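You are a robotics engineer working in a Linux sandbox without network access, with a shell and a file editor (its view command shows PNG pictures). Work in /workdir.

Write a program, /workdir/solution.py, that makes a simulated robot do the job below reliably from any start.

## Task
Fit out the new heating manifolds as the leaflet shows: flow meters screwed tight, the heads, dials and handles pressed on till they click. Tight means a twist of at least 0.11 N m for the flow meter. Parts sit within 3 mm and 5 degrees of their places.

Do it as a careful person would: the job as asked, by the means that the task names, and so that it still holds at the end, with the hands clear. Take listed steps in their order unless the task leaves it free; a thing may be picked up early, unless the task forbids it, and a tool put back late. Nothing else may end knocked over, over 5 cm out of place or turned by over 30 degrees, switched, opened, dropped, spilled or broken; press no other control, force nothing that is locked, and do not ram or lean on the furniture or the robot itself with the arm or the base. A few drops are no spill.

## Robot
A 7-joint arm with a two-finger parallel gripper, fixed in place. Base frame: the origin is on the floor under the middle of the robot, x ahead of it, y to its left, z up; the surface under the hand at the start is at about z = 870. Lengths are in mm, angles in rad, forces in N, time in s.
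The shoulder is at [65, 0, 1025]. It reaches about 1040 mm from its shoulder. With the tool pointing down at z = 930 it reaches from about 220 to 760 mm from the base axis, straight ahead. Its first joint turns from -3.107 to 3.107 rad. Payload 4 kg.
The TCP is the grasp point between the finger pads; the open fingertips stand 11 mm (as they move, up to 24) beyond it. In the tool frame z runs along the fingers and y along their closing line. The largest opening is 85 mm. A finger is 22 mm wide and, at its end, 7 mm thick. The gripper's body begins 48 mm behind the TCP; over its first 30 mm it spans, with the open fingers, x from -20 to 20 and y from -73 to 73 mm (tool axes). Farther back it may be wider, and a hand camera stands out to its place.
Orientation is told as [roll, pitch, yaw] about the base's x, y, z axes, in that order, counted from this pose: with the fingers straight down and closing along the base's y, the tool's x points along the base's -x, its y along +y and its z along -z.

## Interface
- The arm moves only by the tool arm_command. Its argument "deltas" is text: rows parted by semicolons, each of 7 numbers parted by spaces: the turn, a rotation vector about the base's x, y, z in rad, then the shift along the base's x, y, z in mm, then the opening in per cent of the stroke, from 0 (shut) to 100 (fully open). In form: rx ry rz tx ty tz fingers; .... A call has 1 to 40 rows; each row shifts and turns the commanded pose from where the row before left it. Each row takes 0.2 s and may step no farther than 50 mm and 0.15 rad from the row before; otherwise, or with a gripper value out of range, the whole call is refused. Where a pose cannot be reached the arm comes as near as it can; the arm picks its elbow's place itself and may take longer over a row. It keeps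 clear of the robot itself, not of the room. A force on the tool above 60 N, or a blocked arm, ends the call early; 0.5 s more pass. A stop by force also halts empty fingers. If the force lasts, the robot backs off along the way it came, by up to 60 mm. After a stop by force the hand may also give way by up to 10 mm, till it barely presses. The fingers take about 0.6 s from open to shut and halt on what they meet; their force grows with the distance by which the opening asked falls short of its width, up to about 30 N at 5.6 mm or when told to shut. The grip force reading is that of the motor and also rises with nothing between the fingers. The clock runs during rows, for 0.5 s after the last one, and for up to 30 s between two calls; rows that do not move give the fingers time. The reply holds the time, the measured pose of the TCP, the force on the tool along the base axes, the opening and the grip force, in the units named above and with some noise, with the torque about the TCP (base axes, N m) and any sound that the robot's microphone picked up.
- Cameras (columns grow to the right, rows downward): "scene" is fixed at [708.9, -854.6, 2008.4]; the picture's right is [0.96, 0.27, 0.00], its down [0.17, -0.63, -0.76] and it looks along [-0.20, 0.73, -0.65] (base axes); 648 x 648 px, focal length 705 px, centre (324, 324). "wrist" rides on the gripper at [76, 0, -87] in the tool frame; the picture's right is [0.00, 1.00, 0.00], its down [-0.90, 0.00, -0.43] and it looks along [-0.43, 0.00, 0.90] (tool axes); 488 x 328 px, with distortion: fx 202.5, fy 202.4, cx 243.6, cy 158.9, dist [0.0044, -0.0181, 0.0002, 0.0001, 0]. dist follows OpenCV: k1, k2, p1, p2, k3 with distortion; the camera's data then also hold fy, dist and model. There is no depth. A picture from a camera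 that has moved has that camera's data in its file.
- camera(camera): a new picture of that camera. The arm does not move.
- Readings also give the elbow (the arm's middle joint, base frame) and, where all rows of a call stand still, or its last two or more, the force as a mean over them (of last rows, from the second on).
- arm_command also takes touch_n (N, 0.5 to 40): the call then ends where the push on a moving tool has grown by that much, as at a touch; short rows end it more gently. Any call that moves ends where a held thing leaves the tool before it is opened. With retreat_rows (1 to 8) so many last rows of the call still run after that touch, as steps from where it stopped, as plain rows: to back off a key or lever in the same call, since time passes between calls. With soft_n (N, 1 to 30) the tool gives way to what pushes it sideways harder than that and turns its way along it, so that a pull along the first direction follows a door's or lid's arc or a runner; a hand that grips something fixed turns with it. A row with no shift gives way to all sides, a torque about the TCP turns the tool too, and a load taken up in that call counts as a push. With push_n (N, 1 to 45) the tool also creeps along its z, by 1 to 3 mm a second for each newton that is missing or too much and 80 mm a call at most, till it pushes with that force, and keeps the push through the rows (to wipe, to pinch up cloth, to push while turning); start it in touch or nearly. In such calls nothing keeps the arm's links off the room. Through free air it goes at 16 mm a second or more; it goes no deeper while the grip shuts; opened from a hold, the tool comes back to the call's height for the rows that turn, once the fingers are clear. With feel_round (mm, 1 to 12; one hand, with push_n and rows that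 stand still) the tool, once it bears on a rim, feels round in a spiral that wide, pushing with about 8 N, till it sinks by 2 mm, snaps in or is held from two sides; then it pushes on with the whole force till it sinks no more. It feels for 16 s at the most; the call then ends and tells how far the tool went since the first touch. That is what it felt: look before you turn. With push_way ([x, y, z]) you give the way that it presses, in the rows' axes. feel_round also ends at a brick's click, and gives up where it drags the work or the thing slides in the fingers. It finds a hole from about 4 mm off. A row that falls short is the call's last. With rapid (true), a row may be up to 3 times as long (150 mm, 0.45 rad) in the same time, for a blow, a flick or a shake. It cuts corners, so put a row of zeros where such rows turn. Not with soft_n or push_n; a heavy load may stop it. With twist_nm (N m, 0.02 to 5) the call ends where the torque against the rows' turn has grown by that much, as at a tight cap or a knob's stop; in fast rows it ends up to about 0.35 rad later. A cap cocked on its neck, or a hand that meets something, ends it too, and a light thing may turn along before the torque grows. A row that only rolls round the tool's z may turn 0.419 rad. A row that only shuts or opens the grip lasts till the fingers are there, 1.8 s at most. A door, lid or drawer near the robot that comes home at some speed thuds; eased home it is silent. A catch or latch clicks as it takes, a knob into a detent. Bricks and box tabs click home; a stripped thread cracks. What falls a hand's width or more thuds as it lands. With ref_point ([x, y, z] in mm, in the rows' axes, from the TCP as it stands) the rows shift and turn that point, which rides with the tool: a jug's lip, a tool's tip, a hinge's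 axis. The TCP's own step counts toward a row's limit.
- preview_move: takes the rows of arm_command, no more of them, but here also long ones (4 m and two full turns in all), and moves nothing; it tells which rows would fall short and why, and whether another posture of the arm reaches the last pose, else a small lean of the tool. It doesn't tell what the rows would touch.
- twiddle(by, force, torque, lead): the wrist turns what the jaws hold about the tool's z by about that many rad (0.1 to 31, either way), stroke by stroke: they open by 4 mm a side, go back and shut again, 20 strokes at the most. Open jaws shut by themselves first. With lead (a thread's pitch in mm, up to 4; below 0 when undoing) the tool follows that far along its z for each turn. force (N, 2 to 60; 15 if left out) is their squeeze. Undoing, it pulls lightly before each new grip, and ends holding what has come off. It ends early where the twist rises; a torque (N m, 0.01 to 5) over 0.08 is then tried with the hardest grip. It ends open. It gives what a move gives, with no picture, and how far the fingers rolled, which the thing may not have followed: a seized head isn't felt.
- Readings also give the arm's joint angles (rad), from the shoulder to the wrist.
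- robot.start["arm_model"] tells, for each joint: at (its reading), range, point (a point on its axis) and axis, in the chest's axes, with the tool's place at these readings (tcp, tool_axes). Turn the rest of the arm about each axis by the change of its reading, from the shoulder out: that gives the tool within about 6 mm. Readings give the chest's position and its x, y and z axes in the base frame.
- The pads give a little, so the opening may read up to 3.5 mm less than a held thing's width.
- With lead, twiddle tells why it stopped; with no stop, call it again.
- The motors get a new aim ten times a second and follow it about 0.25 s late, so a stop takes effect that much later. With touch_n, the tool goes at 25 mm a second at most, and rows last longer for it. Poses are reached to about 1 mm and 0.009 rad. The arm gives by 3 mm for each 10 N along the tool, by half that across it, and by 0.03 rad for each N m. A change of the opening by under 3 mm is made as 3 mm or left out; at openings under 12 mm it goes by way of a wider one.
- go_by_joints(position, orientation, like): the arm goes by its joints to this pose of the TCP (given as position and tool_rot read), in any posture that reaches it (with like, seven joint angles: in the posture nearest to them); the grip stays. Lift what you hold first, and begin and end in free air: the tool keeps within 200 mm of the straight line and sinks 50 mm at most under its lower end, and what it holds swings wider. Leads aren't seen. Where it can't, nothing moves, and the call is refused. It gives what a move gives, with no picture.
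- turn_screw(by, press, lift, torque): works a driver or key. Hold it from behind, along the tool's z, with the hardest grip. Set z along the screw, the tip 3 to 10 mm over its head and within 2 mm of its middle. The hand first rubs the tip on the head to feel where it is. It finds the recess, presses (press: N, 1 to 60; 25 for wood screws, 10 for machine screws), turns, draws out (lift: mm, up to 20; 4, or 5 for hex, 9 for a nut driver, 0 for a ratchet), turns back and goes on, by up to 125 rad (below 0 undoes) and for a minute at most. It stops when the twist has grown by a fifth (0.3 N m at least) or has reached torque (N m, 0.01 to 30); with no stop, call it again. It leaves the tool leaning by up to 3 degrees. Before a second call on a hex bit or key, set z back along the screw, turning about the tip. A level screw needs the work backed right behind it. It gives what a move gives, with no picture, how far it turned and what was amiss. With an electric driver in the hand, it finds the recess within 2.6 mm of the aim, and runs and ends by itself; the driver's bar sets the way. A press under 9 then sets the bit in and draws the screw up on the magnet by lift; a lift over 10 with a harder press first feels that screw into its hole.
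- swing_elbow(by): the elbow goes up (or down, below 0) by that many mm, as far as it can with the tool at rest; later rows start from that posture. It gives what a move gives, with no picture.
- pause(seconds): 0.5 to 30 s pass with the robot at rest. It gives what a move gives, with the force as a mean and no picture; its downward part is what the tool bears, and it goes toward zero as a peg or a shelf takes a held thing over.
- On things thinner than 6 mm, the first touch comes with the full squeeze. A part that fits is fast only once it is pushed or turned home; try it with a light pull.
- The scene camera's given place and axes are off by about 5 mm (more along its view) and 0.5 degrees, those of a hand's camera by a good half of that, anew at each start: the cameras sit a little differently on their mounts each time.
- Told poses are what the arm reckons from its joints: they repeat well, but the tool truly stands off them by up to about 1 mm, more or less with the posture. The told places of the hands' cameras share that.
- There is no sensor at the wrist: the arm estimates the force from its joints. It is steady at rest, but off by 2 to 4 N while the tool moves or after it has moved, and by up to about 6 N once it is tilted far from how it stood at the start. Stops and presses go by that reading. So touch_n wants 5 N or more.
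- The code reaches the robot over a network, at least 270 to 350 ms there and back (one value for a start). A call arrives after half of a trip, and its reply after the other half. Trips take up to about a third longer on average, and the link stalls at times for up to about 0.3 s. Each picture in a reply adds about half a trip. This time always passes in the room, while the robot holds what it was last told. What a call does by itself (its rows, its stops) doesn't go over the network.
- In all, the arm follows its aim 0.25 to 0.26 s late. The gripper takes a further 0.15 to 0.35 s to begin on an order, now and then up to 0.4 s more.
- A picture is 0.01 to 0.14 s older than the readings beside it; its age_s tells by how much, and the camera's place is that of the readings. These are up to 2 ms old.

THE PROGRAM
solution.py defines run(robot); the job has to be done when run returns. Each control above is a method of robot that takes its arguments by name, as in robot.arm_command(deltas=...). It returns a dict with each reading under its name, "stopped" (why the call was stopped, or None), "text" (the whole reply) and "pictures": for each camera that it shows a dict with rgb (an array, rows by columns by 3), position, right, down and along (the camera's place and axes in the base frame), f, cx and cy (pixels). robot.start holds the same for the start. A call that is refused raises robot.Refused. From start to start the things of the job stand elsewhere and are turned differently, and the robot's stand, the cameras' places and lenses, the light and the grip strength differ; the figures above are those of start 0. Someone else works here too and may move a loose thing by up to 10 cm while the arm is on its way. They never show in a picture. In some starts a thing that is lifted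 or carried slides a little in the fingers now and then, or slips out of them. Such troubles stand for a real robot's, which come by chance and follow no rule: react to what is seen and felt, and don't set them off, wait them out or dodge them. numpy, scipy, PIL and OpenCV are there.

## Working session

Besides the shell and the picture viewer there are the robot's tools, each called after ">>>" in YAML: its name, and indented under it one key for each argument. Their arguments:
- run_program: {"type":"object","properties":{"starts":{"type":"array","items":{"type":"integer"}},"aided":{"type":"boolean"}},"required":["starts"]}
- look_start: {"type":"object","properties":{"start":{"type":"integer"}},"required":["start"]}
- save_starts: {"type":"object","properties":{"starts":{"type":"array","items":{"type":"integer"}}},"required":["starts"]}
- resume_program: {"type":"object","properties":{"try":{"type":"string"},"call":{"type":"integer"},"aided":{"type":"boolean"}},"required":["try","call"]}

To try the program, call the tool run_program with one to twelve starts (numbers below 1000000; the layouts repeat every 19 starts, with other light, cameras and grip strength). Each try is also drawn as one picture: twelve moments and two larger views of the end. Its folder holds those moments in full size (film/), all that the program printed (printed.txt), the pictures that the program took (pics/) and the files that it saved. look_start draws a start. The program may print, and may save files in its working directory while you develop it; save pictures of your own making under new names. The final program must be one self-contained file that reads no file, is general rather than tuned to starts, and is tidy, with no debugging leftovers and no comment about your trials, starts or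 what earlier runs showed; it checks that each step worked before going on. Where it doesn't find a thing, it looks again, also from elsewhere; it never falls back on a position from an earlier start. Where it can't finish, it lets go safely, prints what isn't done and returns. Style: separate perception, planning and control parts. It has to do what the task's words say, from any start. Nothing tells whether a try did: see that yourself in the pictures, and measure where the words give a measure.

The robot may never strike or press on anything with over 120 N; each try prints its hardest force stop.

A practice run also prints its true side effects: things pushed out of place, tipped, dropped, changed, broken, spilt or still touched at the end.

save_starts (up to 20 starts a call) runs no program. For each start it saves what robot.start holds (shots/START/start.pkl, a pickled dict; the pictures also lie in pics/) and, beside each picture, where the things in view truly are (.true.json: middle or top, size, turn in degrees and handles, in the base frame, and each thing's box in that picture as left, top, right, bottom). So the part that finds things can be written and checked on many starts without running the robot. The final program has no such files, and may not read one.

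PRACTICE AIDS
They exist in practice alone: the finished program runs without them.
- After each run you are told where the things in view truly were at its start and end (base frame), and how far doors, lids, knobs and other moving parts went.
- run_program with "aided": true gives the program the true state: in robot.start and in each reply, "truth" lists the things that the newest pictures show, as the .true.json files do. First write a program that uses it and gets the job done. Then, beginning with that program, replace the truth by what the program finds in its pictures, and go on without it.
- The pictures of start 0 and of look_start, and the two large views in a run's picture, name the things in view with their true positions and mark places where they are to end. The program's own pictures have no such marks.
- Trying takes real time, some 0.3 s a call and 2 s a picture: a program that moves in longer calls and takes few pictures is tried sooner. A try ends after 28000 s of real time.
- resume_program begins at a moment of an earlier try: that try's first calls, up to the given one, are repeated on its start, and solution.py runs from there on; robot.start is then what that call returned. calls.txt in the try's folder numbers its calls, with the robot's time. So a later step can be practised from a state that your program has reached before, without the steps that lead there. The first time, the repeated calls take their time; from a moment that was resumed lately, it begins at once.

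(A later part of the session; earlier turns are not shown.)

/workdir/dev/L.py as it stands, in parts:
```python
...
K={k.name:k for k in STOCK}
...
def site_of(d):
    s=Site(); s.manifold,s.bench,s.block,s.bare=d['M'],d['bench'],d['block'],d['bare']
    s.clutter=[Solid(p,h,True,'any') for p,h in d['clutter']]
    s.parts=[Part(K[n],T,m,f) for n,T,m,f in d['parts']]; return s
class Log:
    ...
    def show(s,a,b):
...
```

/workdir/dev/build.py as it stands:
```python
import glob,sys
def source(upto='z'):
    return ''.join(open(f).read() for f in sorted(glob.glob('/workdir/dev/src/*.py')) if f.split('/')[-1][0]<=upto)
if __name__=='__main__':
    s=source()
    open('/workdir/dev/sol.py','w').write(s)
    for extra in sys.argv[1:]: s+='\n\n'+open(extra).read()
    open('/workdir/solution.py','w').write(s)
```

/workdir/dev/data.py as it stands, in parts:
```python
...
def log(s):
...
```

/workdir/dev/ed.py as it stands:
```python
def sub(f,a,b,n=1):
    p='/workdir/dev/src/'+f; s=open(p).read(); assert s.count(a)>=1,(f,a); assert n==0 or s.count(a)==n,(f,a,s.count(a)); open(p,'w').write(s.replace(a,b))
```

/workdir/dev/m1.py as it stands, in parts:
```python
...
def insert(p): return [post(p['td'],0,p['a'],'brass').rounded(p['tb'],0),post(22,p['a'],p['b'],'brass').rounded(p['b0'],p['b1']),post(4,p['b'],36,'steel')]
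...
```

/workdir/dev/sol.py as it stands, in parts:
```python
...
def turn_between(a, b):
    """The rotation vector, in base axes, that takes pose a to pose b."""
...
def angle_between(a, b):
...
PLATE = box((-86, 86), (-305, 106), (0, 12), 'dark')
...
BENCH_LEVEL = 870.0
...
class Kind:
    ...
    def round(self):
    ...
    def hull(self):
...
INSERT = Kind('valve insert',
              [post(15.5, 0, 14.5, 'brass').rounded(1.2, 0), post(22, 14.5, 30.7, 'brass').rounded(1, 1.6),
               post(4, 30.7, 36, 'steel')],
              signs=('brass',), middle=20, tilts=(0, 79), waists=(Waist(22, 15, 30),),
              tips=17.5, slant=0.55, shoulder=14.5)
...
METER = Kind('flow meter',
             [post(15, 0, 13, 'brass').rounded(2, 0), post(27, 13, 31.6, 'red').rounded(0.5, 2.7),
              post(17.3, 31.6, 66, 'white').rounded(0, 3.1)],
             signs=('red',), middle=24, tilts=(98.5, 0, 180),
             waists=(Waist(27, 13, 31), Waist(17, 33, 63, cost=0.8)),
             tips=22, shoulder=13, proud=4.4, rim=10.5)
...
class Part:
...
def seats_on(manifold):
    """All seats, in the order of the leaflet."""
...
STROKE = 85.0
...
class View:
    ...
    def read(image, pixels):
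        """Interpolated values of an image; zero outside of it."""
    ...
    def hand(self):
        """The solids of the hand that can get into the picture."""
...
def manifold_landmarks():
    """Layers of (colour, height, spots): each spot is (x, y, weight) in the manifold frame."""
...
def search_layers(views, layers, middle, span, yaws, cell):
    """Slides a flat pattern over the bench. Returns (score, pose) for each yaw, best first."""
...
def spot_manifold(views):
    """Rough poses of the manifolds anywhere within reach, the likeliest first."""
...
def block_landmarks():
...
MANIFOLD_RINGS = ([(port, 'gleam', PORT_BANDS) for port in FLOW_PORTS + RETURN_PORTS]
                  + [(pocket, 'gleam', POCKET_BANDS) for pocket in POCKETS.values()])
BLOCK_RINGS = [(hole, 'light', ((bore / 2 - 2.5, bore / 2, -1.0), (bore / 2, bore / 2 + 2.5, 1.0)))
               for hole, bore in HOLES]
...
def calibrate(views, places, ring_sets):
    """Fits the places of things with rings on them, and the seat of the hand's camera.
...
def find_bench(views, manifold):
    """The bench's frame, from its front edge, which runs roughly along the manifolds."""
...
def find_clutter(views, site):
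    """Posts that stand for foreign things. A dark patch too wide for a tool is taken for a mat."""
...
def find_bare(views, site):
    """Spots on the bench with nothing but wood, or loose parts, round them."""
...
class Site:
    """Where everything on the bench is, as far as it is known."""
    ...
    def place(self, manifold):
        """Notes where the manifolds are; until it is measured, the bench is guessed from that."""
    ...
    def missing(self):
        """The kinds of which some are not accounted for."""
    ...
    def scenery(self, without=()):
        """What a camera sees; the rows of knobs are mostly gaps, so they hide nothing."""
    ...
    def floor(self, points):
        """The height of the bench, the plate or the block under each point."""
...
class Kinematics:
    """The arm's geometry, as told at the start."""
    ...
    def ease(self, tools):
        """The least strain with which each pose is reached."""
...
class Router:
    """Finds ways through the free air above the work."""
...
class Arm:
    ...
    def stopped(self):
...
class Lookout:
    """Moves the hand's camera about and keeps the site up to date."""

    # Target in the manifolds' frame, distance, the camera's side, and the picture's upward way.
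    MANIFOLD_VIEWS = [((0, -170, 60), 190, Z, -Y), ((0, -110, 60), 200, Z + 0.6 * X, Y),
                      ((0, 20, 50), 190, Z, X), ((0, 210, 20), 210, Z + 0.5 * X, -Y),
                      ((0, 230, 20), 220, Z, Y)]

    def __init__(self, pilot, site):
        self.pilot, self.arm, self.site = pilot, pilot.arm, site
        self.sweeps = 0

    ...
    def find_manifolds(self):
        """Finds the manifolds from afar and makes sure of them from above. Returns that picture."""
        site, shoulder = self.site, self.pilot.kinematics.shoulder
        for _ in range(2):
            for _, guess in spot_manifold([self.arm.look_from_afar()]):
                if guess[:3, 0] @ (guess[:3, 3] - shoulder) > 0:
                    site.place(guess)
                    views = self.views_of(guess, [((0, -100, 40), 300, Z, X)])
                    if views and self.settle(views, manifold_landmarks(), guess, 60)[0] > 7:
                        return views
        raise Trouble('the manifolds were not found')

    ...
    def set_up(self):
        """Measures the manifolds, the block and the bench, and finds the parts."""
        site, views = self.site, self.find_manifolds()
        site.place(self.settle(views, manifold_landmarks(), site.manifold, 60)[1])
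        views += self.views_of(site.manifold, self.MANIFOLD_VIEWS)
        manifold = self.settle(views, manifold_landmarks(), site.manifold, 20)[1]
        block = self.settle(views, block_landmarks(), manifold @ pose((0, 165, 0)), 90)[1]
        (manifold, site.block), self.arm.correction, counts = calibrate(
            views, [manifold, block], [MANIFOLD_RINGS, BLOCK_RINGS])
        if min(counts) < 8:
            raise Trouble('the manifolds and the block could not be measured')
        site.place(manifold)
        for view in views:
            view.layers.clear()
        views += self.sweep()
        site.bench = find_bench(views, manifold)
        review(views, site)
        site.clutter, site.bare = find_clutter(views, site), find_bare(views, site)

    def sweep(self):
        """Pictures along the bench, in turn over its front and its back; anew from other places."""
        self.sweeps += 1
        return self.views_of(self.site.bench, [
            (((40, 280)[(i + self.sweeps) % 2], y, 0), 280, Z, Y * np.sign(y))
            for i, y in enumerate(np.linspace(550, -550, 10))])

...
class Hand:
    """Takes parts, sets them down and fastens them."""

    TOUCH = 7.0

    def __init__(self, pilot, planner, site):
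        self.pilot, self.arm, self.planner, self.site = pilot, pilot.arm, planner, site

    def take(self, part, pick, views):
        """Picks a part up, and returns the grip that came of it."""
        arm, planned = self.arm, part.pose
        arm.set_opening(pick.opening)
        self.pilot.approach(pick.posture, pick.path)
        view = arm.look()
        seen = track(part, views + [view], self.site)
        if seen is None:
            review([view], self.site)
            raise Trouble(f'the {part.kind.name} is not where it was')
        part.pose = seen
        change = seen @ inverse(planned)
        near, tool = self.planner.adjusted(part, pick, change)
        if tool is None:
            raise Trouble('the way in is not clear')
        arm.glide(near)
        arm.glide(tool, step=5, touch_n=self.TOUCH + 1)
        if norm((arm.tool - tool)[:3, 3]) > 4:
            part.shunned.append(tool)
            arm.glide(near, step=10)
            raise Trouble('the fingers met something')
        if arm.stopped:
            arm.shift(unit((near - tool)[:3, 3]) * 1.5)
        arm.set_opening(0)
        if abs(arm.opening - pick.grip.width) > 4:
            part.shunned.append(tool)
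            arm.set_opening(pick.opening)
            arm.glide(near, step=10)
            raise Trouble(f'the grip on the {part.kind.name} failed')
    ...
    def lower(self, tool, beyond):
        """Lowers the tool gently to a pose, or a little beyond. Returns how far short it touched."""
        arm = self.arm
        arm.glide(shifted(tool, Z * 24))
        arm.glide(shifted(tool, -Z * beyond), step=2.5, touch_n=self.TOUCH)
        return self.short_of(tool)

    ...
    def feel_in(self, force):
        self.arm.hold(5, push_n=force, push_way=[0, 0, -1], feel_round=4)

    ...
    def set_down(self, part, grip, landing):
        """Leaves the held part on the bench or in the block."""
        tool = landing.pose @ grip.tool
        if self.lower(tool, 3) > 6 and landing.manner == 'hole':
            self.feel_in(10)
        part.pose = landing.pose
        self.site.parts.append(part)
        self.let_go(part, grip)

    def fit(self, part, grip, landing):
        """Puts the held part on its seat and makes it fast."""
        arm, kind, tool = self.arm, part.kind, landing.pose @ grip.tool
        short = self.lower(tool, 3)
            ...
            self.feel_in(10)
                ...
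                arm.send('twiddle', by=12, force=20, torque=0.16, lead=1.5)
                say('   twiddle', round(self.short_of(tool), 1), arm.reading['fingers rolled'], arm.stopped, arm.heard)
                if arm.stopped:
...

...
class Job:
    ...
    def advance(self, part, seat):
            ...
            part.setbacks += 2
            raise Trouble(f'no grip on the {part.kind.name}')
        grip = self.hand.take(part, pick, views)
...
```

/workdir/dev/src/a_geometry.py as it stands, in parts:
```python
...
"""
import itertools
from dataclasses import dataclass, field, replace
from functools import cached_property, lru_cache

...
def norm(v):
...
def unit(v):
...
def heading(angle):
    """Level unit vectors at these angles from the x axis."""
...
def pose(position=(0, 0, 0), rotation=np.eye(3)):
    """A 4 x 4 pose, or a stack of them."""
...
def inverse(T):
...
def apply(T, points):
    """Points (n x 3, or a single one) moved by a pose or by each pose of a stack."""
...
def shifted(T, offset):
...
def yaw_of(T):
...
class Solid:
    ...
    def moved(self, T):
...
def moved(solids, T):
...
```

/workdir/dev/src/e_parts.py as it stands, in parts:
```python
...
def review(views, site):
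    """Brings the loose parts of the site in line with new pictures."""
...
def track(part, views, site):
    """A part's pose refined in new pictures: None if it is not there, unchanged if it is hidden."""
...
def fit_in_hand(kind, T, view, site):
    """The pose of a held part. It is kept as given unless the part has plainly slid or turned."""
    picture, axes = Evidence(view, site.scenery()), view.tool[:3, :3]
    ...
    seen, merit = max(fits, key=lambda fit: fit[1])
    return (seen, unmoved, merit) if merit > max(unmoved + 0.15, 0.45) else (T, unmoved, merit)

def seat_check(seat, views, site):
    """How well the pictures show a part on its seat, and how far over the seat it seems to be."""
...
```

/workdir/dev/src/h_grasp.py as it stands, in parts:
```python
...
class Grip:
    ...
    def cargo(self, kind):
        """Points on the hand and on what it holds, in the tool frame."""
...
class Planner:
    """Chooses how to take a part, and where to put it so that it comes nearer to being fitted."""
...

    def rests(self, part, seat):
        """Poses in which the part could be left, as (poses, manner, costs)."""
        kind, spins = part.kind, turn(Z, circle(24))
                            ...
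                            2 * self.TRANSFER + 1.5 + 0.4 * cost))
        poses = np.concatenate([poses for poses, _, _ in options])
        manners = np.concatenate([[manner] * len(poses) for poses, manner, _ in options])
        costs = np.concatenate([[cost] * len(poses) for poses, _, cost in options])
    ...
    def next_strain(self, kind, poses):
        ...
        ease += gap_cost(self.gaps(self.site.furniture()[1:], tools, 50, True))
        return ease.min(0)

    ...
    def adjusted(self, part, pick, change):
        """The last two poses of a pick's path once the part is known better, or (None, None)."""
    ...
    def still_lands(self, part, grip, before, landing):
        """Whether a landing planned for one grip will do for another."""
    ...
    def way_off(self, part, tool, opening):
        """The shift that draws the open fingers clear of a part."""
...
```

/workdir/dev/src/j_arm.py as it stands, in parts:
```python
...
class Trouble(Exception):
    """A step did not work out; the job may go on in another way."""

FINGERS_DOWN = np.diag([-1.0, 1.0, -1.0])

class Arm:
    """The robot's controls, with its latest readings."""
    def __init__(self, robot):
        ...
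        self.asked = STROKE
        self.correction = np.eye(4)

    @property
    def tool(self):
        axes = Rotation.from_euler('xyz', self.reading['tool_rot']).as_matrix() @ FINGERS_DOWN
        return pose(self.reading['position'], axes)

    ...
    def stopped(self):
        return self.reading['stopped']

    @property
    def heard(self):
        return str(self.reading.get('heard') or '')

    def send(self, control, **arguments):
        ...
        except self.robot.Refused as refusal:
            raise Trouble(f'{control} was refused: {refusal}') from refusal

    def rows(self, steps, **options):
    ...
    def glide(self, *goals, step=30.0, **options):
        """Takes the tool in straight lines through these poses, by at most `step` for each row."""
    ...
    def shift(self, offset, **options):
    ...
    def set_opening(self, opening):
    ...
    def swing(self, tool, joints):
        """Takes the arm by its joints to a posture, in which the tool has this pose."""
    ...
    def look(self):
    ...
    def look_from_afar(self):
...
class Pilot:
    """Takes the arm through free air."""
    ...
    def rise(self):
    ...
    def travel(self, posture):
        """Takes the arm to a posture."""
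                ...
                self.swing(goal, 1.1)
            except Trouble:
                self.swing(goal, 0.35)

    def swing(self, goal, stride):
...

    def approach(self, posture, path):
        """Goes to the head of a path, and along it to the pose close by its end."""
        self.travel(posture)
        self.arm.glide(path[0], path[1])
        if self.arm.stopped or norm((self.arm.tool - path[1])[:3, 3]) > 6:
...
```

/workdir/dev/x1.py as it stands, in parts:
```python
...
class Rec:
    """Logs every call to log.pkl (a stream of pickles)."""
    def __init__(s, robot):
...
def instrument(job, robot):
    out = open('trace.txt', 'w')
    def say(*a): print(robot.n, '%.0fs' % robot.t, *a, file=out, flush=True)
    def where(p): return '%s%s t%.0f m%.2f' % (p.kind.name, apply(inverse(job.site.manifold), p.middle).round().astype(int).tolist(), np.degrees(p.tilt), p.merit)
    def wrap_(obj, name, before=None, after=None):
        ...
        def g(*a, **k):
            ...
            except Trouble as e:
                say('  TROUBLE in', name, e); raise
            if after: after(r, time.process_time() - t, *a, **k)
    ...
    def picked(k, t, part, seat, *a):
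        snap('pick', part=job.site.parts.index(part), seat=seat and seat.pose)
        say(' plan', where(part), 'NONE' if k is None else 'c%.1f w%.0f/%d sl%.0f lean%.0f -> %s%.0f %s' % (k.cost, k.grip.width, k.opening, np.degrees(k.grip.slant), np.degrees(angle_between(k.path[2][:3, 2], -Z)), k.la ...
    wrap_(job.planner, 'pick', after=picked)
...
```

```bash
cd /workdir/dev && export OMP_NUM_THREADS=1 && python - <<'E'
from ed import sub
sub('e_parts.py',"    return (seen, unmoved, merit) if merit > max(unmoved + 0.15, 0.45) else (T, unmoved, merit)","    return (seen, merit) if merit > max(unmoved + 0.15, 0.45) else (T, unmoved)")
sub('e_parts.py','''    """The pose of a held part. It is kept as given unless the part has plainly slid or turned."""''','''    """The pose of a held part, and its merit. The given one stands unless the part has plainly moved."""''')
sub('j_arm.py','''FINGERS_DOWN =''','''class Refusal(Trouble):
    """The robot did not take an order."""


class Slip(Trouble):
    """The held part has left the fingers."""


class Miss(Trouble):
    """The held part did not go on its seat."""


FINGERS_DOWN =''')
sub('j_arm.py',"""        self.correction = np.eye(4)

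    @property
    def tool""","""        self.correction = np.eye(4)
        self.holding = False
        self.sounds = ''

    @property
    def tool""")
sub('j_arm.py',"""        return self.reading['stopped']

    @property
    def heard(self):
        return str(self.reading.get('heard') or '')
""","""        return self.reading['stopped'] or ''
""")
sub('j_arm.py',"""            raise Trouble(f'{control} was refused: {refusal}') from refusal
""","""            raise Refusal(f'{control} was refused: {refusal}') from refusal
        self.sounds += str(self.reading.get('heard') or '')
        if self.holding and ('left the tool' in self.stopped or self.opening < 3):
            self.holding = False
            raise Slip('the part slipped out of the fingers')
""")
sub('j_arm.py',"""            except Trouble:
                self.swing(goal, 0.35)""","""            except Refusal:
                self.swing(goal, 0.35)""")
sub('h_grasp.py','''    def rests(self, part, seat):
        """Poses in which the part could be left, as (poses, manner, costs)."""''','''    def rests(self, part, seat, attitude=None):
        """Poses in which the part could be left, as (poses, manners, costs).

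        A part that is held awkwardly may at a pinch be put down in its present attitude.
        """''')
sub('h_grasp.py',"""        poses = np.concatenate([poses for poses, _, _ in options])
""","""            if attitude is not None:
                level = pose(rotation=attitude[:3, :3]) @ pose(-kind.pivot)
                lift = Z * -apply(level, kind.hull)[:, 2].min()
                options.append((pose(spot + lift) @ spins @ level, 'flat', 4 * self.TRANSFER + cost))
        poses = np.concatenate([poses for poses, _, _ in options])
""")
sub('h_grasp.py',"        return ease.min(0)","        return np.minimum(ease.min(0), 20)")
E
cat > src/k_skills.py <<'E'


# =============================================================================
# Control: looking round, taking, setting down and fastening
# =============================================================================

class Lookout:
    """Moves the hand's camera about and keeps the site up to date."""

    # Target in the manifolds' frame, distance, the camera's side, and the picture's upward way.
    MANIFOLD_VIEWS = [((0, -170, 60), 190, Z, -Y), ((0, -110, 60), 200, Z + 0.6 * X, Y),
                      ((0, 20, 50), 190, Z, X), ((0, 210, 20), 210, Z + 0.5 * X, -Y),
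                      ((0, 230, 20), 220, Z, Y)]
    SEAT_VIEWS = [((0, y, 90), 190, Z + 0.7 * side * X, -side * X)
                  for y, side in ((30, -1), (-150, -1), (-150, 1), (30, 1))]

    def __init__(self, pilot, site):
        self.pilot, self.arm, self.site = pilot, pilot.arm, site
        self.sweeps = 0

    def views_of(self, frame_pose, outlooks):
        axes = frame_pose[:3, :3]
        views = [self.pilot.view(apply(frame_pose, target), distance, axes @ side, axes @ upward)
                 for target, distance, side, upward in outlooks]
        return [view for view in views if view]

    def find_manifolds(self):
        """Finds the manifolds from afar and makes sure of them from above. Returns that picture."""
        site, shoulder = self.site, self.pilot.kinematics.shoulder
        for _ in range(2):
            for _, guess in spot_manifold([self.arm.look_from_afar()]):
                if guess[:3, 0] @ (guess[:3, 3] - shoulder) > 0:
                    site.place(guess)
                    views = self.views_of(guess, [((0, -100, 40), 300, Z, X)])
                    if views and self.settle(views, manifold_landmarks(), guess, 60)[0] > 7:
                        return views
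        raise Trouble('the manifolds were not found')

    @staticmethod
    def settle(views, landmarks, guess, span):
        yaws = yaw_of(guess) + np.arange(-8, 9) * 0.025
        return search_layers(views, landmarks, guess[:2, 3], span, yaws, 2)[0]

    def measure_fixtures(self):
        """Finds the manifolds and the block, and how the camera sits. Returns the pictures."""
        site, views = self.site, self.find_manifolds()
        site.place(self.settle(views, manifold_landmarks(), site.manifold, 60)[1])
        for aside in (0, 25, -25):
            views += self.views_of(site.manifold @ pose((aside, aside, 0)), self.MANIFOLD_VIEWS)
            manifold = self.settle(views, manifold_landmarks(), site.manifold, 20)[1]
            block = self.settle(views, block_landmarks(), manifold @ pose((0, 165, 0)), 110)[1]
            places, correction, counts = calibrate(views, [manifold, block], [MANIFOLD_RINGS, BLOCK_RINGS])
            if min(counts) >= 8:
                site.place(places[0])
                site.block, self.arm.correction = places[1], correction
                return views
        raise Trouble('the manifolds and the block could not be measured')

    def set_up(self):
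        """Measures the manifolds, the block and the bench, and finds the parts."""
        site, views = self.site, self.measure_fixtures()
        for view in views:
            view.layers.clear()
        views += self.sweep()
        site.bench = find_bench(views, site.manifold)
        site.clutter = find_clutter(views, site)
        review(views, site)
        site.bare = find_bare(views, site)

    def sweep(self):
        """Pictures along the bench, in turn over its front and its back; anew from other places."""
        self.sweeps += 1
        ends = 550 + 50 * (self.sweeps // 2 % 3)
        return self.views_of(self.site.bench, [
            (((40, 280)[(i + self.sweeps) % 2], y, 0), 280, Z, Y * np.sign(y))
            for i, y in enumerate(np.linspace(ends, -ends, 10))])

    def search(self, kind):
        """Looks for a missing part into the nooks of the manifolds, and then all along the bench."""
        aside = Z + 0.25 * heading(2.4 * self.sweeps)
        nooks = [((0, y, 30), 210, aside, X) for y in (-240, -140, -40, 70)]
        review(self.views_of(self.site.manifold, nooks), self.site)
        if kind in self.site.missing():
            review(self.sweep(), self.site)

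    def look_round(self, point, kind):
        """Looks for a part that has gone astray near a point, from one side after another."""
        spot, views = point * (1, 1, 0) + Z * (self.site.floor(point) + 20), []
        for distance, lean in ((220, 0 * X), (260, 0.4 * Y), (260, -0.4 * Y), (300, -0.3 * X)):
            view = self.pilot.view(spot, distance, Z + self.site.manifold[:3, :3] @ lean)
            if view:
                views.append(view)
                review(views, self.site)
            if kind not in self.site.missing():
                return

    def inspect(self, part):
        """Looks closely at a part, and returns the pictures."""
        view = self.pilot.view(part.middle, 165, blockers=self.site.scenery([part]))
        if view is None:
            return []
        review([view], self.site)
        return [view]

    def check_seats(self, seats, views):
        """Gives up the seats on which the pictures show no part."""
        for seat in seats:
            seat_check(seat, views, self.site)

    def check_all_seats(self):
        self.check_seats(self.site.seats, self.views_of(self.site.manifold, self.SEAT_VIEWS))


class Hand:
    """Takes parts, sets them down and fastens them."""

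    TOUCH = 7.0
    TIGHT = 0.16        # N m
    PITCH = 1.5

    def __init__(self, pilot, planner, site):
        self.pilot, self.arm, self.planner, self.site = pilot, pilot.arm, planner, site
        self.part = self.grip = None

    def hold(self, part, grip):
        """Notes what is in the fingers, and how."""
        self.part, self.grip = part, grip
        self.arm.holding = part is not None
        self.pilot.cargo = part and grip.cargo(part.kind)

    @property
    def attitude(self):
        """The pose of the held part."""
        return self.arm.tool @ inverse(self.grip.tool)

    def reach_for(self, part, pick, views):
        """Brings the open fingers round a part. Returns the pose aimed at, and the one to back off to."""
        arm, planned = self.arm, part.pose
        self.pilot.approach(pick.posture, pick.path, pick.opening)
        view = arm.look()
        seen = track(part, views + [view], self.site)
        if seen is None:
            review([view], self.site)
            raise Trouble(f'the {part.kind.name} is not where it was')
        part.pose = seen
        near, tool = self.planner.adjusted(part, pick, seen @ inverse(planned))
        if tool is None:
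            raise Trouble('the way in is not clear')
        arm.glide(near)
        if self.creep(tool, 5, self.TOUCH + 1) > 4:
            part.shunned.append(tool)
            arm.glide(near, step=10)
            raise Trouble('the fingers met something')
        if arm.stopped:
            arm.shift(unit((near - tool)[:3, 3]) * 1.5)
        return seen @ inverse(planned) @ pick.path[2], near

    def take(self, part, pick, views):
        """Picks a part up."""
        arm = self.arm
        aim, near = self.reach_for(part, pick, views)
        arm.set_opening(0)
        gripped = arm.tool
        if abs(arm.opening - pick.grip.width) < 4:
            offset = apply(inverse(aim), gripped[:3, 3]) * (1, 0, 1)
            self.site.parts.remove(part)
            self.hold(part, replace(pick.grip, tool=pick.grip.tool @ pose(offset)))
            if self.creep(shifted(gripped, pick.way_out * self.planner.STANDOFF), 5, 18) < 12:
                return
            self.creep(gripped, 5, 18)
            self.site.parts.append(part)
            self.hold(None, None)
        part.shunned.append(aim)
        arm.set_opening(pick.opening)
        arm.glide(near, step=10)
        raise Trouble(f'the {part.kind.name} could not be lifted')

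    def creep(self, tool, step, touch):
        """Goes toward a pose until something pushes back. Returns how much of the way is left."""
        arm = self.arm
        for _ in range(3):
            arm.glide(tool, step=step, touch_n=touch)
            way = (tool - arm.tool)[:3, 3]
            if not arm.stopped or norm(way) < 4 or -arm.force @ unit(way) > 0.6 * touch:
                break
        return norm(way)

    def check_hold(self):
        """Looks how the part sits in the fingers now."""
        arm, kind = self.arm, self.part.kind
        if abs(arm.opening - self.grip.width) > 4.5:
            raise Trouble(f'the {kind.name} has twisted in the fingers')
        expected = self.attitude
        seen, _ = fit_in_hand(kind, expected, arm.look(), self.site)
        if seen is not expected:
            self.hold(self.part, replace(self.grip, tool=inverse(seen) @ arm.tool))

    def carry(self, landing, seat):
        """Brings the held part close by where it is to go, which may change on the way."""
        for _ in range(3):
            self.pilot.approach(landing.posture, landing.path)
            before = self.grip
            self.check_hold()
            if self.planner.still_lands(self.part, self.grip, before, landing):
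                return landing
            landing = self.replan(seat)
        raise Trouble(f'the {self.part.kind.name} keeps shifting in the fingers')

    def replan(self, seat):
        rests = self.planner.rests(self.part, seat, self.attitude)
        landing = self.planner.landing(self.part, self.grip, rests, 60.0)
        if landing is None:
            raise Trouble(f'no place for the {self.part.kind.name}')
        return landing

    def lower(self, tool):
        """Lowers the tool gently to a pose, or a little beyond. Returns how far short it touched."""
        self.arm.glide(shifted(tool, Z * max(self.short_of(tool), 25)))
        self.creep(shifted(tool, -Z * 4), 2.5, self.TOUCH)
        return self.short_of(tool)

    def short_of(self, tool):
        return self.arm.tool[2, 3] - tool[2, 3]

    def feel_in(self, force, reach=4):
        self.arm.hold(5, push_n=force, push_way=[0, 0, -1], feel_round=reach)

    def let_go(self, place):
        """Opens the fingers and draws them off the part, which is left in this pose."""
        arm, part, width = self.arm, self.part, max(self.grip.width, self.arm.opening)
        part.pose = place
        self.site.parts.append(part)
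        self.hold(None, None)
        if arm.asked == 0:
            arm.set_opening(width + self.planner.RELEASE)
        arm.shift(self.planner.way_off(part, arm.tool, arm.asked), step=10)

    def set_down(self, landing):
        """Leaves the held part on the bench or in the block."""
        tool = landing.pose @ self.grip.tool
        if self.lower(tool) > 6 and landing.manner == 'hole':
            self.feel_in(10, 6)
        self.let_go(shifted(landing.pose, Z * self.short_of(tool)) if self.short_of(tool) > 6 else landing.pose)

    def put_aside(self):
        """Gets rid of the held part in a safe way, however it sits in the fingers."""
        try:
            landing = self.replan(None)
            self.pilot.approach(landing.posture, landing.path)
            self.set_down(landing)
        except Slip:
            raise
        except Trouble:
            if self.part:
                drop = self.arm.tool[2, 3] - BENCH_LEVEL
                self.creep(shifted(self.arm.tool, -Z * drop), 5, self.TOUCH)
                self.let_go(self.attitude)

    def fit(self, landing):
        """Puts the held part on its seat, makes it fast and lets it go."""
        fasten = {INSERT: self.drop_in, METER: self.screw_in}.get(self.part.kind, self.press_on)
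        for reach in (4, 8):
            tool = landing.pose @ self.grip.tool
            self.arm.sounds = ''
            if fasten(tool, reach) or self.holds_fast(tool):
                return self.let_go(landing.pose)
            before = self.grip
            self.check_hold()
            if not self.planner.still_lands(self.part, self.grip, before, landing):
                break
        raise Miss(f'the {self.part.kind.name} did not go on')

    def enter(self, tool, reach, force=10):
        """Lowers the part on to its seat, feeling for the way in if need be. Tells if it got in."""
        kind = self.part.kind
        halfway, touch = (kind.proud + kind.rim) / 2, self.lower(tool)
        if touch > halfway:
            self.feel_in(force, reach)
        return self.short_of(tool) <= max(halfway, touch - 0.7 * (kind.rim - kind.proud))

    def drop_in(self, tool, reach):
        return self.enter(tool, reach)

    def press_on(self, tool, reach):
        """Presses the part on, harder if need be. Tells if it clicked."""
        self.enter(tool, reach, 20)
        for force, options in ((22, {}), (32, {'feel_round': reach})):
            self.arm.hold(8, push_n=force, push_way=[0, 0, -1], **options)
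            if 'snap' in self.arm.sounds or 'click' in self.arm.sounds:
                self.arm.shift(Z * force / 5)
                return True
        return False

    def screw_in(self, tool, reach):
        """Screws the meter in till it is tight. One that jams at the start is undone again."""
        arm, turned = self.arm, 0.0
        if not self.enter(tool, reach):
            return False
        arm.holding = False
        for angle in (22, 8):
            arm.send('twiddle', by=angle, force=20, torque=self.TIGHT, lead=self.PITCH)
            turned += abs(arm.reading['fingers rolled'])
            if arm.stopped:
                break
        arm.asked = arm.opening
        if 'twist' in arm.stopped and turned > 12:
            return True
        if arm.stopped:
            arm.send('twiddle', by=-turned - 6, force=25, torque=3 * self.TIGHT, lead=-self.PITCH)
        arm.set_opening(0)
        self.hold(self.part, replace(self.grip, tool=inverse(self.part_on(tool)) @ arm.tool))
        return False

    def part_on(self, tool):
        """The pose of the part as it rests loosely on the seat for which the tool has this pose."""
        seat = shifted(tool @ inverse(self.grip.tool), Z * self.part.kind.proud)
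        return pose(seat[:3, 3], self.attitude[:3, :3])

    def holds_fast(self, tool):
        """Lifts the part off its seat, unless it withstands that light pull. Tells if it did."""
        seated = self.part.kind.proud > 0 and self.short_of(tool) < 2.5
        self.arm.shift(Z * 0.3 * max(self.arm.force[2], 0))
        left = self.creep(shifted(self.arm.tool, Z * (35 - self.short_of(tool))), 2.5, 9 if seated else 20)
        return seated and left > 25


# =============================================================================
# The job
# =============================================================================

class Job:
    """Takes the steps of the leaflet in their order, and deals with what goes wrong."""

    TRIES = 14      # picks for one seat

    def __init__(self, robot):
        self.arm, self.site = Arm(robot), Site()
        kinematics = Kinematics(robot.start)
        router = Router(kinematics, self.site)
        self.planner = Planner(kinematics, self.site, router)
        self.pilot = Pilot(self.arm, router)
        self.lookout = Lookout(self.pilot, self.site)
        self.hand = Hand(self.pilot, self.planner, self.site)

    def advance(self, part, seat):
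        """Takes a part one step nearer to its seat or, with none, to a handier place."""
        views = self.lookout.inspect(part)
        if part not in self.site.parts:
            raise Trouble(f'the {part.kind.name} is not where it was')
        pick = self.planner.pick(part, seat)
        if pick is None:
            part.setbacks += 2
            raise Trouble(f'no grip on the {part.kind.name}')
        self.hand.take(part, pick, views)
        landing = self.hand.carry(pick.landing, seat)
        if landing.manner == 'fit':
            self.hand.fit(landing)
            self.site.fill(seat, part)
            self.lookout.check_seats([seat], [self.arm.look()])
        else:
            self.hand.set_down(landing)

    def attempt(self, part, seat):
        try:
            self.advance(part, seat)
        except Trouble:
            part.setbacks += 1
            self.recover(part)

    def recover(self, part):
        """Frees the hand after a step went wrong, and finds out where the part has got to."""
        if self.arm.holding:
            with suppress(Trouble):
                self.hand.put_aside()
        spot = self.arm.tool[:3, 3] if self.hand.part else part.middle
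        self.hand.hold(None, None)
        with suppress(Trouble):
            self.pilot.rise()
            if part.kind in self.site.missing():
                self.arm.set_opening(STROKE)
                self.arm.send('pause', seconds=2)
                self.lookout.look_round(spot, part.kind)

    def hemmed_in(self, part):
        """Whether a part will be hard to get at once the manifolds are partly fitted."""
        distance = PLATE.moved(self.site.manifold).distance(part.middle * (1, 1, 0) + Z * BENCH_LEVEL)
        return part.kind is not INSERT and distance < (45 if part.tilt > 0.3 else 5)

    def make_room(self):
        for _ in range(self.TRIES):
            parts = [part for part in self.site.loose if self.hemmed_in(part) and part.setbacks < 4]
            if parts:
                self.attempt(min(parts, key=lambda part: part.setbacks), None)

    def fill(self, seat):
        searches = 0
        for _ in range(self.TRIES):
            parts = [part for part in self.site.loose if part.kind is seat.kind]
            if not seat.vacant or (not parts and searches == 3):
                return
            if parts:
                part = min(parts, key=lambda part: part.setbacks / 2 + 2 * (part.tilt > 0.3) - part.merit)
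                self.attempt(part, seat)
            else:
                searches += 1
                self.lookout.search(seat.kind)

    def work(self):
        self.lookout.set_up()
        self.make_room()
        for _ in range(2):
            for seat in self.site.seats:
                self.fill(seat)
            self.lookout.check_all_seats()
            if not self.undone():
                return

    def undone(self):
        seats = self.site.seats or seats_on(np.eye(4))
        return [seat.kind.name for seat in seats if seat.part is None]

    def stand_back(self):
        """Leaves the hand empty, open and well clear of the work."""
        if self.arm.holding:
            with suppress(Trouble):
                self.hand.put_aside()
        self.hand.hold(None, None)
        if self.site.bench is not None:
            with suppress(Trouble):
                self.pilot.rise()
                self.arm.shift(Z * 40, touch_n=15)
                self.arm.set_opening(STROKE)


def run(robot):
    job = Job(robot)
    try:
        job.work()
    except Trouble as trouble:
        print(f'Stopped: {trouble}.')
    finally:
        job.stand_back()
        undone = job.undone()
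        print('Not fitted: ' + ', '.join(undone) + '.' if undone else 'All parts are fitted.')
E
python - <<'E'
from ed import sub
sub('a_geometry.py',"import itertools\n","import itertools\nfrom contextlib import suppress\n")
sub('j_arm.py','''    def approach(self, posture, path):
        """Goes to the head of a path, and along it to the pose close by its end."""
        self.travel(posture)
''','''    def approach(self, posture, path, opening=None):
        """Goes to the head of a path, and along it to the pose close by its end."""
        if opening is not None:
            self.arm.set_opening(opening)
        self.travel(posture)
''')
E
python build.py; python - <<'E'
import sys; sys.path.insert(0,'/workdir/dev')
from L import *
for tag in ('13_2','13_4','13_9'):
    L=Log(tag)
    print(tag,[(n,r['ft_force'][2],r.get('mean force',[0,0,None])[2]) for n,(name,kw,r) in L.calls.items() if not isinstance(r,str) and 'touch_n' in kw and r['stopped']])
    print('free',[r['ft_force'][2] for n,(name,kw,r) in L.calls.items() if not isinstance(r,str) and 'touch_n' in kw and not r['stopped']])
E
```

```text
13_2 [(73, 0.1, None), (121, 2.5, None), (148, -1.5, None), (177, 0.5, None), (203, 1.7, None), (513, -1.0, None), (537, 1.0, None)]
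free [1.1, 1.3, 5.0, 1.7, 1.1, 0.7, 0.7, 0.8, 4.8, 1.0, -0.6, 2.2, 0.6, 0.3, 1.2, 1.8, 1.1, 1.7, 0.2, -0.1]
13_4 [(69, 0.5, None), (118, 0.6, None), (166, 2.9, None), (195, 2.2, None), (249, -0.2, None), (275, -0.1, None), (319, 0.4, None), (425, 0.6, None), (502, 3.3, None), (530, 0.0, None)]
free [-0.1, 1.1, 5.3, 0.4, 0.9, 1.4, 1.2, 0.4, 0.5, 3.4, 0.7, -0.6, -0.2, 0.0, 0.0, 1.5, -0.5, 0.2, -0.3, 5.1, 0.8, 0.7, 1.4, 1.2]
13_9 [(121, 2.1, None), (148, 1.8, None), (173, 1.5, None), (228, 1.7, None), (253, 2.3, None), (278, 1.7, None), (336, -0.1, None), (380, -0.6, None), (402, 0.4, None), (427, -0.6, None)]
free [2.3, 2.7, 1.9, 4.8, 1.9, 0.9, 1.1, 1.8, 5.6, 1.2, 1.0, 0.4, 1.2, 2.4, 0.1, 1.8, 6.4, 1.2, 1.4]
```

```bash
cd /workdir/dev && export OMP_NUM_THREADS=1 && python - <<'E'
from L import *
L=Log('13_9'); L.show(120,125); L.show(402,406); L.show(427,431); L.show(173,177)
E
cat x1.py | tail -22
```

```text
120 arm_co {} [ 43.2 -80.2 136.6] z [ 0.01 -0.02 -1.  ] F [-0.9, -1.1, 1.2] w 39.8 {"joints allow a turn about the tool's z of": [5.76, -1.571]}
121 arm_co {'touch_n': 7.0} [ 42.8 -81.5 116.3] z [ 0.   -0.02 -1.  ] F [0.4, -0.6, 2.1] w 39.8 {'stopped': "stopped in row 11: the force on the tool changed by as much as was asked; the commanded pose now lies on the row's line, as far along as 
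122 arm_co {'push_n': 22} [ 43.  -81.7 110.1] z [ 0.   -0.02 -1.  ] F [-4.3, -1.0, 17.7] w 39.8 {"joints allow a turn about the tool's z of": [5.76, -2.618], 'heard': 'snap'}
123 arm_co {} [ 42.9 -81.7 110.1] z [ 0.   -0.02 -1.  ] F [-2.5, -0.9, 10.8] w 39.8 {"joints allow a turn about the tool's z of": [5.76, -2.618]}
124 arm_co {} [ 43.  -81.8 110. ] z [ 0.   -0.02 -1.  ] F [-0.4, -0.9, 2.2] w 48.8 {"joints allow a turn about the tool's z of": [5.76, -2.618]}
125 arm_co {} [ 42.5 -80.7 151.5] z [ 0.   -0.02 -1.  ] F [0.0, -1.4, -0.7] w 48.8 {"joints allow a turn about the tool's z of": [5.76, -1.571]}
402 arm_co {'touch_n': 7.0} [-41.2  64.4 103.8] z [-0.01  0.04 -1.  ] F [0.0, -0.4, 0.4] w 16.0 {'stopped': "stopped in row 10: the force on the tool changed by as much as was asked; the commanded pose now lies on the row's line, as far along as 
403 arm_co {'push_n': 22} [-41.1  65.8  94.9] z [-0.01  0.04 -1.  ] F [-5.4, 1.4, 21.7] w 16.0 {"joints allow a turn about the tool's z of": [1.222, -6.283], 'heard': 'snap'}
404 arm_co {} [-41.1  65.8  94.9] z [-0.01  0.04 -1.  ] F [-1.0, 3.7, 12.0] w 16.0 {"joints allow a turn about the tool's z of": [1.222, -6.283]}
405 arm_co {} [-41.1  65.8  94.9] z [-0.01  0.04 -1.  ] F [0.1, -1.1, 0.6] w 25.7 {"joints allow a turn about the tool's z of": [1.222, -6.283]}
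406 arm_co {} [-40.8  62.  134.3] z [-0.01  0.03 -1.  ] F [-1.0, -2.2, -1.3] w 25.7 {"joints allow a turn about the tool's z of": [1.222, -6.283]}
427 arm_co {'touch_n': 7.0} [ 42.9   0.6 114.9] z [ 0.    0.01 -1.  ] F [-0.1, 0.4, -0.6] w 39.4 {'stopped': "stopped in row 7: the force on the tool changed by as much as was asked; the commanded pose now lies on the row's line, as far along as t
428 arm_co {'push_n': 10, 'feel_round': 4} [ 43.2   1.5 106.1] z [ 0. -0. -1.] F [0.3, 0.1, 0.7] w 39.4 {'stopped': 'stopped in row 5: it sank and bears again, or is held from two sides; the commanded pose is now the measured one', "joints allow a turn a
429 arm_co {'push_n': 22} [ 43.    1.1 100.9] z [ 0.01 -0.   -1.  ] F [-5.7, -2.2, 22.0] w 39.4 {"joints allow a turn about the tool's z of": [2.443, -5.934], 'heard': 'snap'}
430 arm_co {} [ 43.   1. 101.] z [ 0.01 -0.   -1.  ] F [-3.4, -1.5, 13.4] w 39.4 {"joints allow a turn about the tool's z of": [2.443, -5.934]}
431 arm_co {} [ 43.   1. 101.] z [ 0.01  0.   -1.  ] F [-0.6, -1.2, 1.3] w 49.1 {"joints allow a turn about the tool's z of": [2.443, -5.934]}
173 arm_co {'touch_n': 7.0} [-40.8 -58.  115.6] z [ 0.  0. -1.] F [2.8, -0.4, 1.5] w 26.5 {'stopped': "stopped in row 10: the force on the tool changed by as much as was asked; the commanded pose now lies on the row's line, as far along as 
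174 twiddl {'by': 12, 'force': 20, 'torque': 0.16, 'lead': 1.5} [-41.4 -57.4 113. ] z [ 0.01 -0.01 -1.  ] F [-1.4, -2.0, 1.5] w 39.8 {'fingers rolled': 12.008, 'strokes': 6}
175 twiddl {'by': 12, 'force': 20, 'torque': 0.16, 'lead': 1.5} [-41.7 -57.4 111.1] z [ 0.02 -0.02 -1.  ] F [0.0, -1.4, 0.5] w 39.8 {'stopped': 'the twist at the wrist rose to the torque asked for', 'fingers rolled': 6.545, 'strokes': 5}
176 arm_co {} [-41.7 -57.4 111. ] z [ 0.02 -0.02 -1.  ] F [-0.1, -1.5, 0.6] w 36.3 {"joints allow a turn about the tool's z of": [3.142, -3.142]}
177 arm_co {} [-42.2 -57.2 156.3] z [ 0.02 -0.02 -1.  ] F [0.0, -0.8, 0.6] w 36.7 {"joints allow a turn about the tool's z of": [2.967, -2.967]}
    wrap_(job.planner, 'pick', after=picked)
    wrap_(job.lookout, 'set_up', after=lambda r, t: (snap('setup'), say('setup %.0fs' % t, (inverse(job.site.manifold) @ job.site.bench)[:2, 3].round(1), '%.2fdeg' % np.degrees(yaw_of(inverse(job.site.manifold) @ job.site.bench)), 'clutter', [(apply(inverse(job.site.manifold), c.pose[:3, 3]).round().tolist(), round(c.half[0])) for c in job.site.clutter], len(job.site.bare), '; '.join(where(p) for p in job.site.parts))))
    wrap_(job.lookout, 'search', after=lambda r, t, *a: say('search', '; '.join(where(p) for p in job.site.loose)))
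    wrap_(job.hand, 'take', after=lambda r, t, p, *a: say('  took w%.1f' % job.arm.opening, where(p)))
    wrap_(job.hand, 'lower', after=lambda r, t, *a: say('  lowered %.1f' % r, job.arm.stopped and 'touch', job.arm.heard, job.arm.force))
    wrap_(job.hand, 'feel_in', after=lambda r, t, *a: say('  felt', job.arm.reading.get('the tool went since the first touch'), job.arm.stopped, job.arm.heard))
    wrap_(job, 'advance')
    fih = fit_in_hand
    def fit_in_hand_(kind, T, view, *a):
        S, m = fih(kind, T, view, *a); R = view.tool[:3, :3]
        robot.put(('inhand', dict(kind=kind.name), dict(T=T, S=S, correction=job.arm.correction)))
        say('  inhand', (apply(S - T, kind.pivot) @ R).round(1), np.degrees(turn_between(T, S) @ R).round(1), 'm%.2f w%.1f' % (m, job.arm.opening)); return S, m
    globals()['fit_in_hand'] = fit_in_hand_
    job.say = say; globals()['say'] = say
    return say
def run(robot):
    robot = Rec(robot); job = Job(robot); say = instrument(job, robot)
    job.lookout.set_up()
    seats = seats_on(job.site.manifold)
    for i in (0, 4, 8, 9, 14, 15, 12):
        job.fill(seats[i])
    say('cpu', time.process_time())
```

```bash
cd /workdir/dev && export OMP_NUM_THREADS=1 && python - <<'E'
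from ed import sub
sub('k_skills.py','''        arm = self.arm
        for _ in range(3):
            arm.glide(tool, step=step, touch_n=touch)
            way = (tool - arm.tool)[:3, 3]
            if not arm.stopped or norm(way) < 4 or -arm.force @ unit(way) > 0.6 * touch:
                break
        return norm(way)
''','''        self.arm.glide(tool, step=step, touch_n=touch)
        return norm((tool - self.arm.tool)[:3, 3])
''')
sub('k_skills.py','''    def lower(self, tool):
        """Lowers the tool gently to a pose, or a little beyond. Returns how far short it touched."""
        self.arm.glide(shifted(tool, Z * max(self.short_of(tool), 25)))
        self.creep(shifted(tool, -Z * 4), 2.5, self.TOUCH)
        return self.short_of(tool)
''','''    def lower(self, tool):
        """Lowers the tool gently to a pose, or a little beyond. Returns how far short it touched."""
        self.arm.glide(shifted(tool, Z * max(self.short_of(tool), 25)))
        for _ in range(3):
            before = self.short_of(tool)
            self.creep(shifted(tool, -Z * 4), 2.5, self.TOUCH)
            if self.short_of(tool) < 17 or before - self.short_of(tool) < 2:
                break
        return self.short_of(tool)

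    def ease_off(self):
        """Takes the load off the tool after a push."""
        self.arm.shift(Z * 0.35 * max(self.arm.force[2], 0))
''')
sub('k_skills.py',"                self.arm.shift(Z * force / 5)\n","                self.ease_off()\n")
sub('k_skills.py',"        self.arm.shift(Z * 0.3 * max(self.arm.force[2], 0))\n","        self.ease_off()\n")
E
cat > rec.py <<'E'
import pickle, time, traceback, os
class Rec:
    """Logs every call to log.pkl (a stream of pickles)."""
    def __init__(s, robot):
        s.r = robot; s.start = robot.start; s.Refused = robot.Refused; s.f = open('log.pkl', 'wb'); s.n = 0; s.t = 0; s.truth = []
        s.put(('start', {}, robot.start))
    def put(s, item): pickle.dump(item, s.f); s.f.flush()
    def __getattr__(s, name):
        def f(**kw):
            s.n += 1
            try: r = getattr(s.r, name)(**kw)
            except s.Refused as e:
                s.put((name, kw, 'refused ' + str(e))); raise
            s.t = r.get('time', s.t)
            if name == 'camera': s.truth = r.get('truth') or []
            s.put((name, kw, {k: v for k, v in r.items() if k not in ('pictures', 'truth') or name == 'camera'})); return r
        return f
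def site_state(site):
    return dict(M=site.manifold, bench=site.bench, block=site.block, clutter=[(c.pose, c.half) for c in site.clutter], bare=site.bare,
                parts=[(p.kind.name, p.pose, p.merit, p.fitted) for p in site.parts], seats=[site.parts.index(s.part) if s.part in site.parts else None for s in site.seats])
def instrument(job, robot):
    out = open('trace.txt', 'w')
    def say(*a): print(robot.n, '%.0fs' % robot.t, *a, file=out, flush=True)
    def inM(p): return apply(inverse(job.site.manifold), p).round().astype(int).tolist()
    def nm(k): return k.name.replace('valve ', '').replace('flow ', '')
    def where(p): return '%s%s t%.0f m%.2f' % (nm(p.kind), str(inM(p.middle)).replace(' ', ''), np.degrees(p.tilt), p.merit)
    def terr(kind, T, R=np.eye(3)):
        z = kind.hull[:, 2]; c = apply(T, Z * (z.min() + z.max()) / 2); w = kind.name.split()[-1]
        ts = [t for t in robot.truth if 'centre' in t and (w in t['name'] or (w == 'dial' and 'thermo' in t['name']))]
        if not ts: return ''
        t = min(ts, key=lambda t: norm(c - t['centre']))
        return 'TRUE%s t%s' % (str(((t['centre'] - c) @ R).round(1).tolist()).replace(' ', ''), t.get('tilt'))
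    def wrap_(obj, name, before=None, after=None, loud=False):
        f = getattr(obj, name)
        def g(*a, **k):
            if before: before(*a, **k)
            t = time.process_time()
            try: r = f(*a, **k)
            except Trouble as e:
                if loud: say('  TROUBLE in', name, type(e).__name__, e, 'at', inM(job.arm.tool[:3, 3]) if job.site.manifold is not None else '', traceback.extract_tb(e.__traceback__)[-3].name)
                raise
            if after: after(r, time.process_time() - t, *a, **k)
            return r
        setattr(obj, name, g)
    def snap(tag, **k): robot.put(('site', dict(tag=tag, **k), dict(site_state(job.site), correction=job.arm.correction)))
    def picked(k, t, part, seat, *a):
        snap('pick', part=job.site.parts.index(part), seat=seat and job.site.seats.index(seat))
        say('plan', where(part), terr(part.kind, part.pose), 'NONE' if k is None else 'c%.1f w%.0f/%d sl%.0f lean%.0f -> %s%.0f %s' % (k.cost, k.grip.width, k.opening, np.degrees(k.grip.slant), np.degrees(angle_between(k.path[2][:3, 2], -Z)), k.landing.manner, np.degrees(angle_between(k.landing.pose[:3, 2], Z)), inM(k.landing.pose[:3, 3])[:2]), '%.1fs' % t)
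    wrap_(job.planner, 'pick', after=picked)
    wrap_(job.lookout, 'set_up', after=lambda r, t: (snap('setup'), say('setup %.0fs' % t, (inverse(job.site.manifold) @ job.site.bench)[:2, 3].round(1), 'clutter', [inM(c.pose[:3, 3])[:2] for c in job.site.clutter], len(job.site.bare), 'missing', [k.name for k in job.site.missing()], len(job.site.parts), '; '.join(where(p) for p in job.site.parts if p.merit < 0.55))), loud=True)
    wrap_(job.lookout, 'search', before=lambda *a: snap('search'), after=lambda r, t, k: say('SEARCH', k.name, '; '.join(where(p) for p in job.site.loose if p.kind is k)))
    wrap_(job.lookout, 'look_round', before=lambda *a: snap('round'), after=lambda r, t, p, k: say('  ROUND', k.name, 'LOST' if k in job.site.missing() else '', '; '.join(where(p) for p in job.site.loose if p.kind is k)))
    wrap_(job.lookout, 'inspect', before=lambda p: snap('inspect', part=job.site.parts.index(p)))
    wrap_(job.hand, 'reach_for', after=lambda r, t, p, *a: say('  reach', terr(p.kind, p.pose, job.arm.tool[:3, :3]), 'short %.1f' % norm((r[0] - job.arm.tool)[:3, 3])))
    wrap_(job.hand, 'lower', after=lambda r, t, *a: say('  lowered %.1f' % r, job.arm.sounds))
    wrap_(job.hand, 'feel_in', after=lambda r, t, *a: say('  FELT', job.arm.stopped[16:50], job.arm.sounds))
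    for name in ('press_on', 'screw_in', 'drop_in', 'holds_fast'):
        wrap_(job.hand, name, after=lambda r, t, tool, *a, name=name: say('  ' + name, r, '%.1f' % job.hand.short_of(tool), job.arm.sounds, job.arm.reading.get('fingers rolled', '')))
    wrap_(job.hand, 'put_aside', before=lambda: say('  PUT ASIDE'), loud=True)
    wrap_(job.hand, 'replan', after=lambda r, t, *a: say('  REPLAN', r.manner, inM(r.pose[:3, 3])))
    wrap_(job, 'advance', loud=True)
    fih, sc = fit_in_hand, seat_check
    def fit_in_hand_(kind, T, view, *a):
        S, m = fih(kind, T, view, *a); R = view.tool[:3, :3]
        robot.put(('inhand', dict(kind=kind.name), dict(T=T, S=S, correction=job.arm.correction)))
        say('  inhand', 'same' if S is T else 'MOVED %s %s' % ((apply(S - T, kind.pivot) @ R).round(1), np.degrees(turn_between(T, S) @ R).round(0)), 'm%.2f' % m, terr(kind, T, R)); return S, m
    def seat_check_(seat, views, site):
        snap('seat', seat=site.seats.index(seat), views=len(views)); r = sc(seat, views, site)
        say('  seat', site.seats.index(seat), r and np.round(np.hstack(r), 2).tolist(), terr(seat.kind, seat.pose)); return r
    globals().update(fit_in_hand=fit_in_hand_, seat_check=seat_check_)
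    return say
_run, _Job = run, Job
def run(robot):
    robot = Rec(robot); job = _Job(robot); say = instrument(job, robot)
    globals()['Job'] = lambda robot: job
    try: _run(robot)
    except Exception:
        say('CRASH', traceback.format_exc()); raise
    say('END cpu %.0f' % time.process_time(), job.undone())
E
python - <<'E'
p='/workdir/dev/L.py'; s=open(p).read()
s=s.replace("""    s.parts=[Part(K[n],T,m,f) for n,T,m,f in d['parts']]; return s""","""    s.parts=[Part(K[n],T,m,f) for n,T,m,f in d['parts']]; s.seats=seats_on(s.manifold)
    for seat,i in zip(s.seats,d.get('seats',[])): seat.part=None if i is None else s.parts[i]
    return s""")
open(p,'w').write(s)
E
python build.py rec.py && python -c "
import sys; sys.path.insert(0,'/workdir'); import solution"
```

```text
(no output)
```

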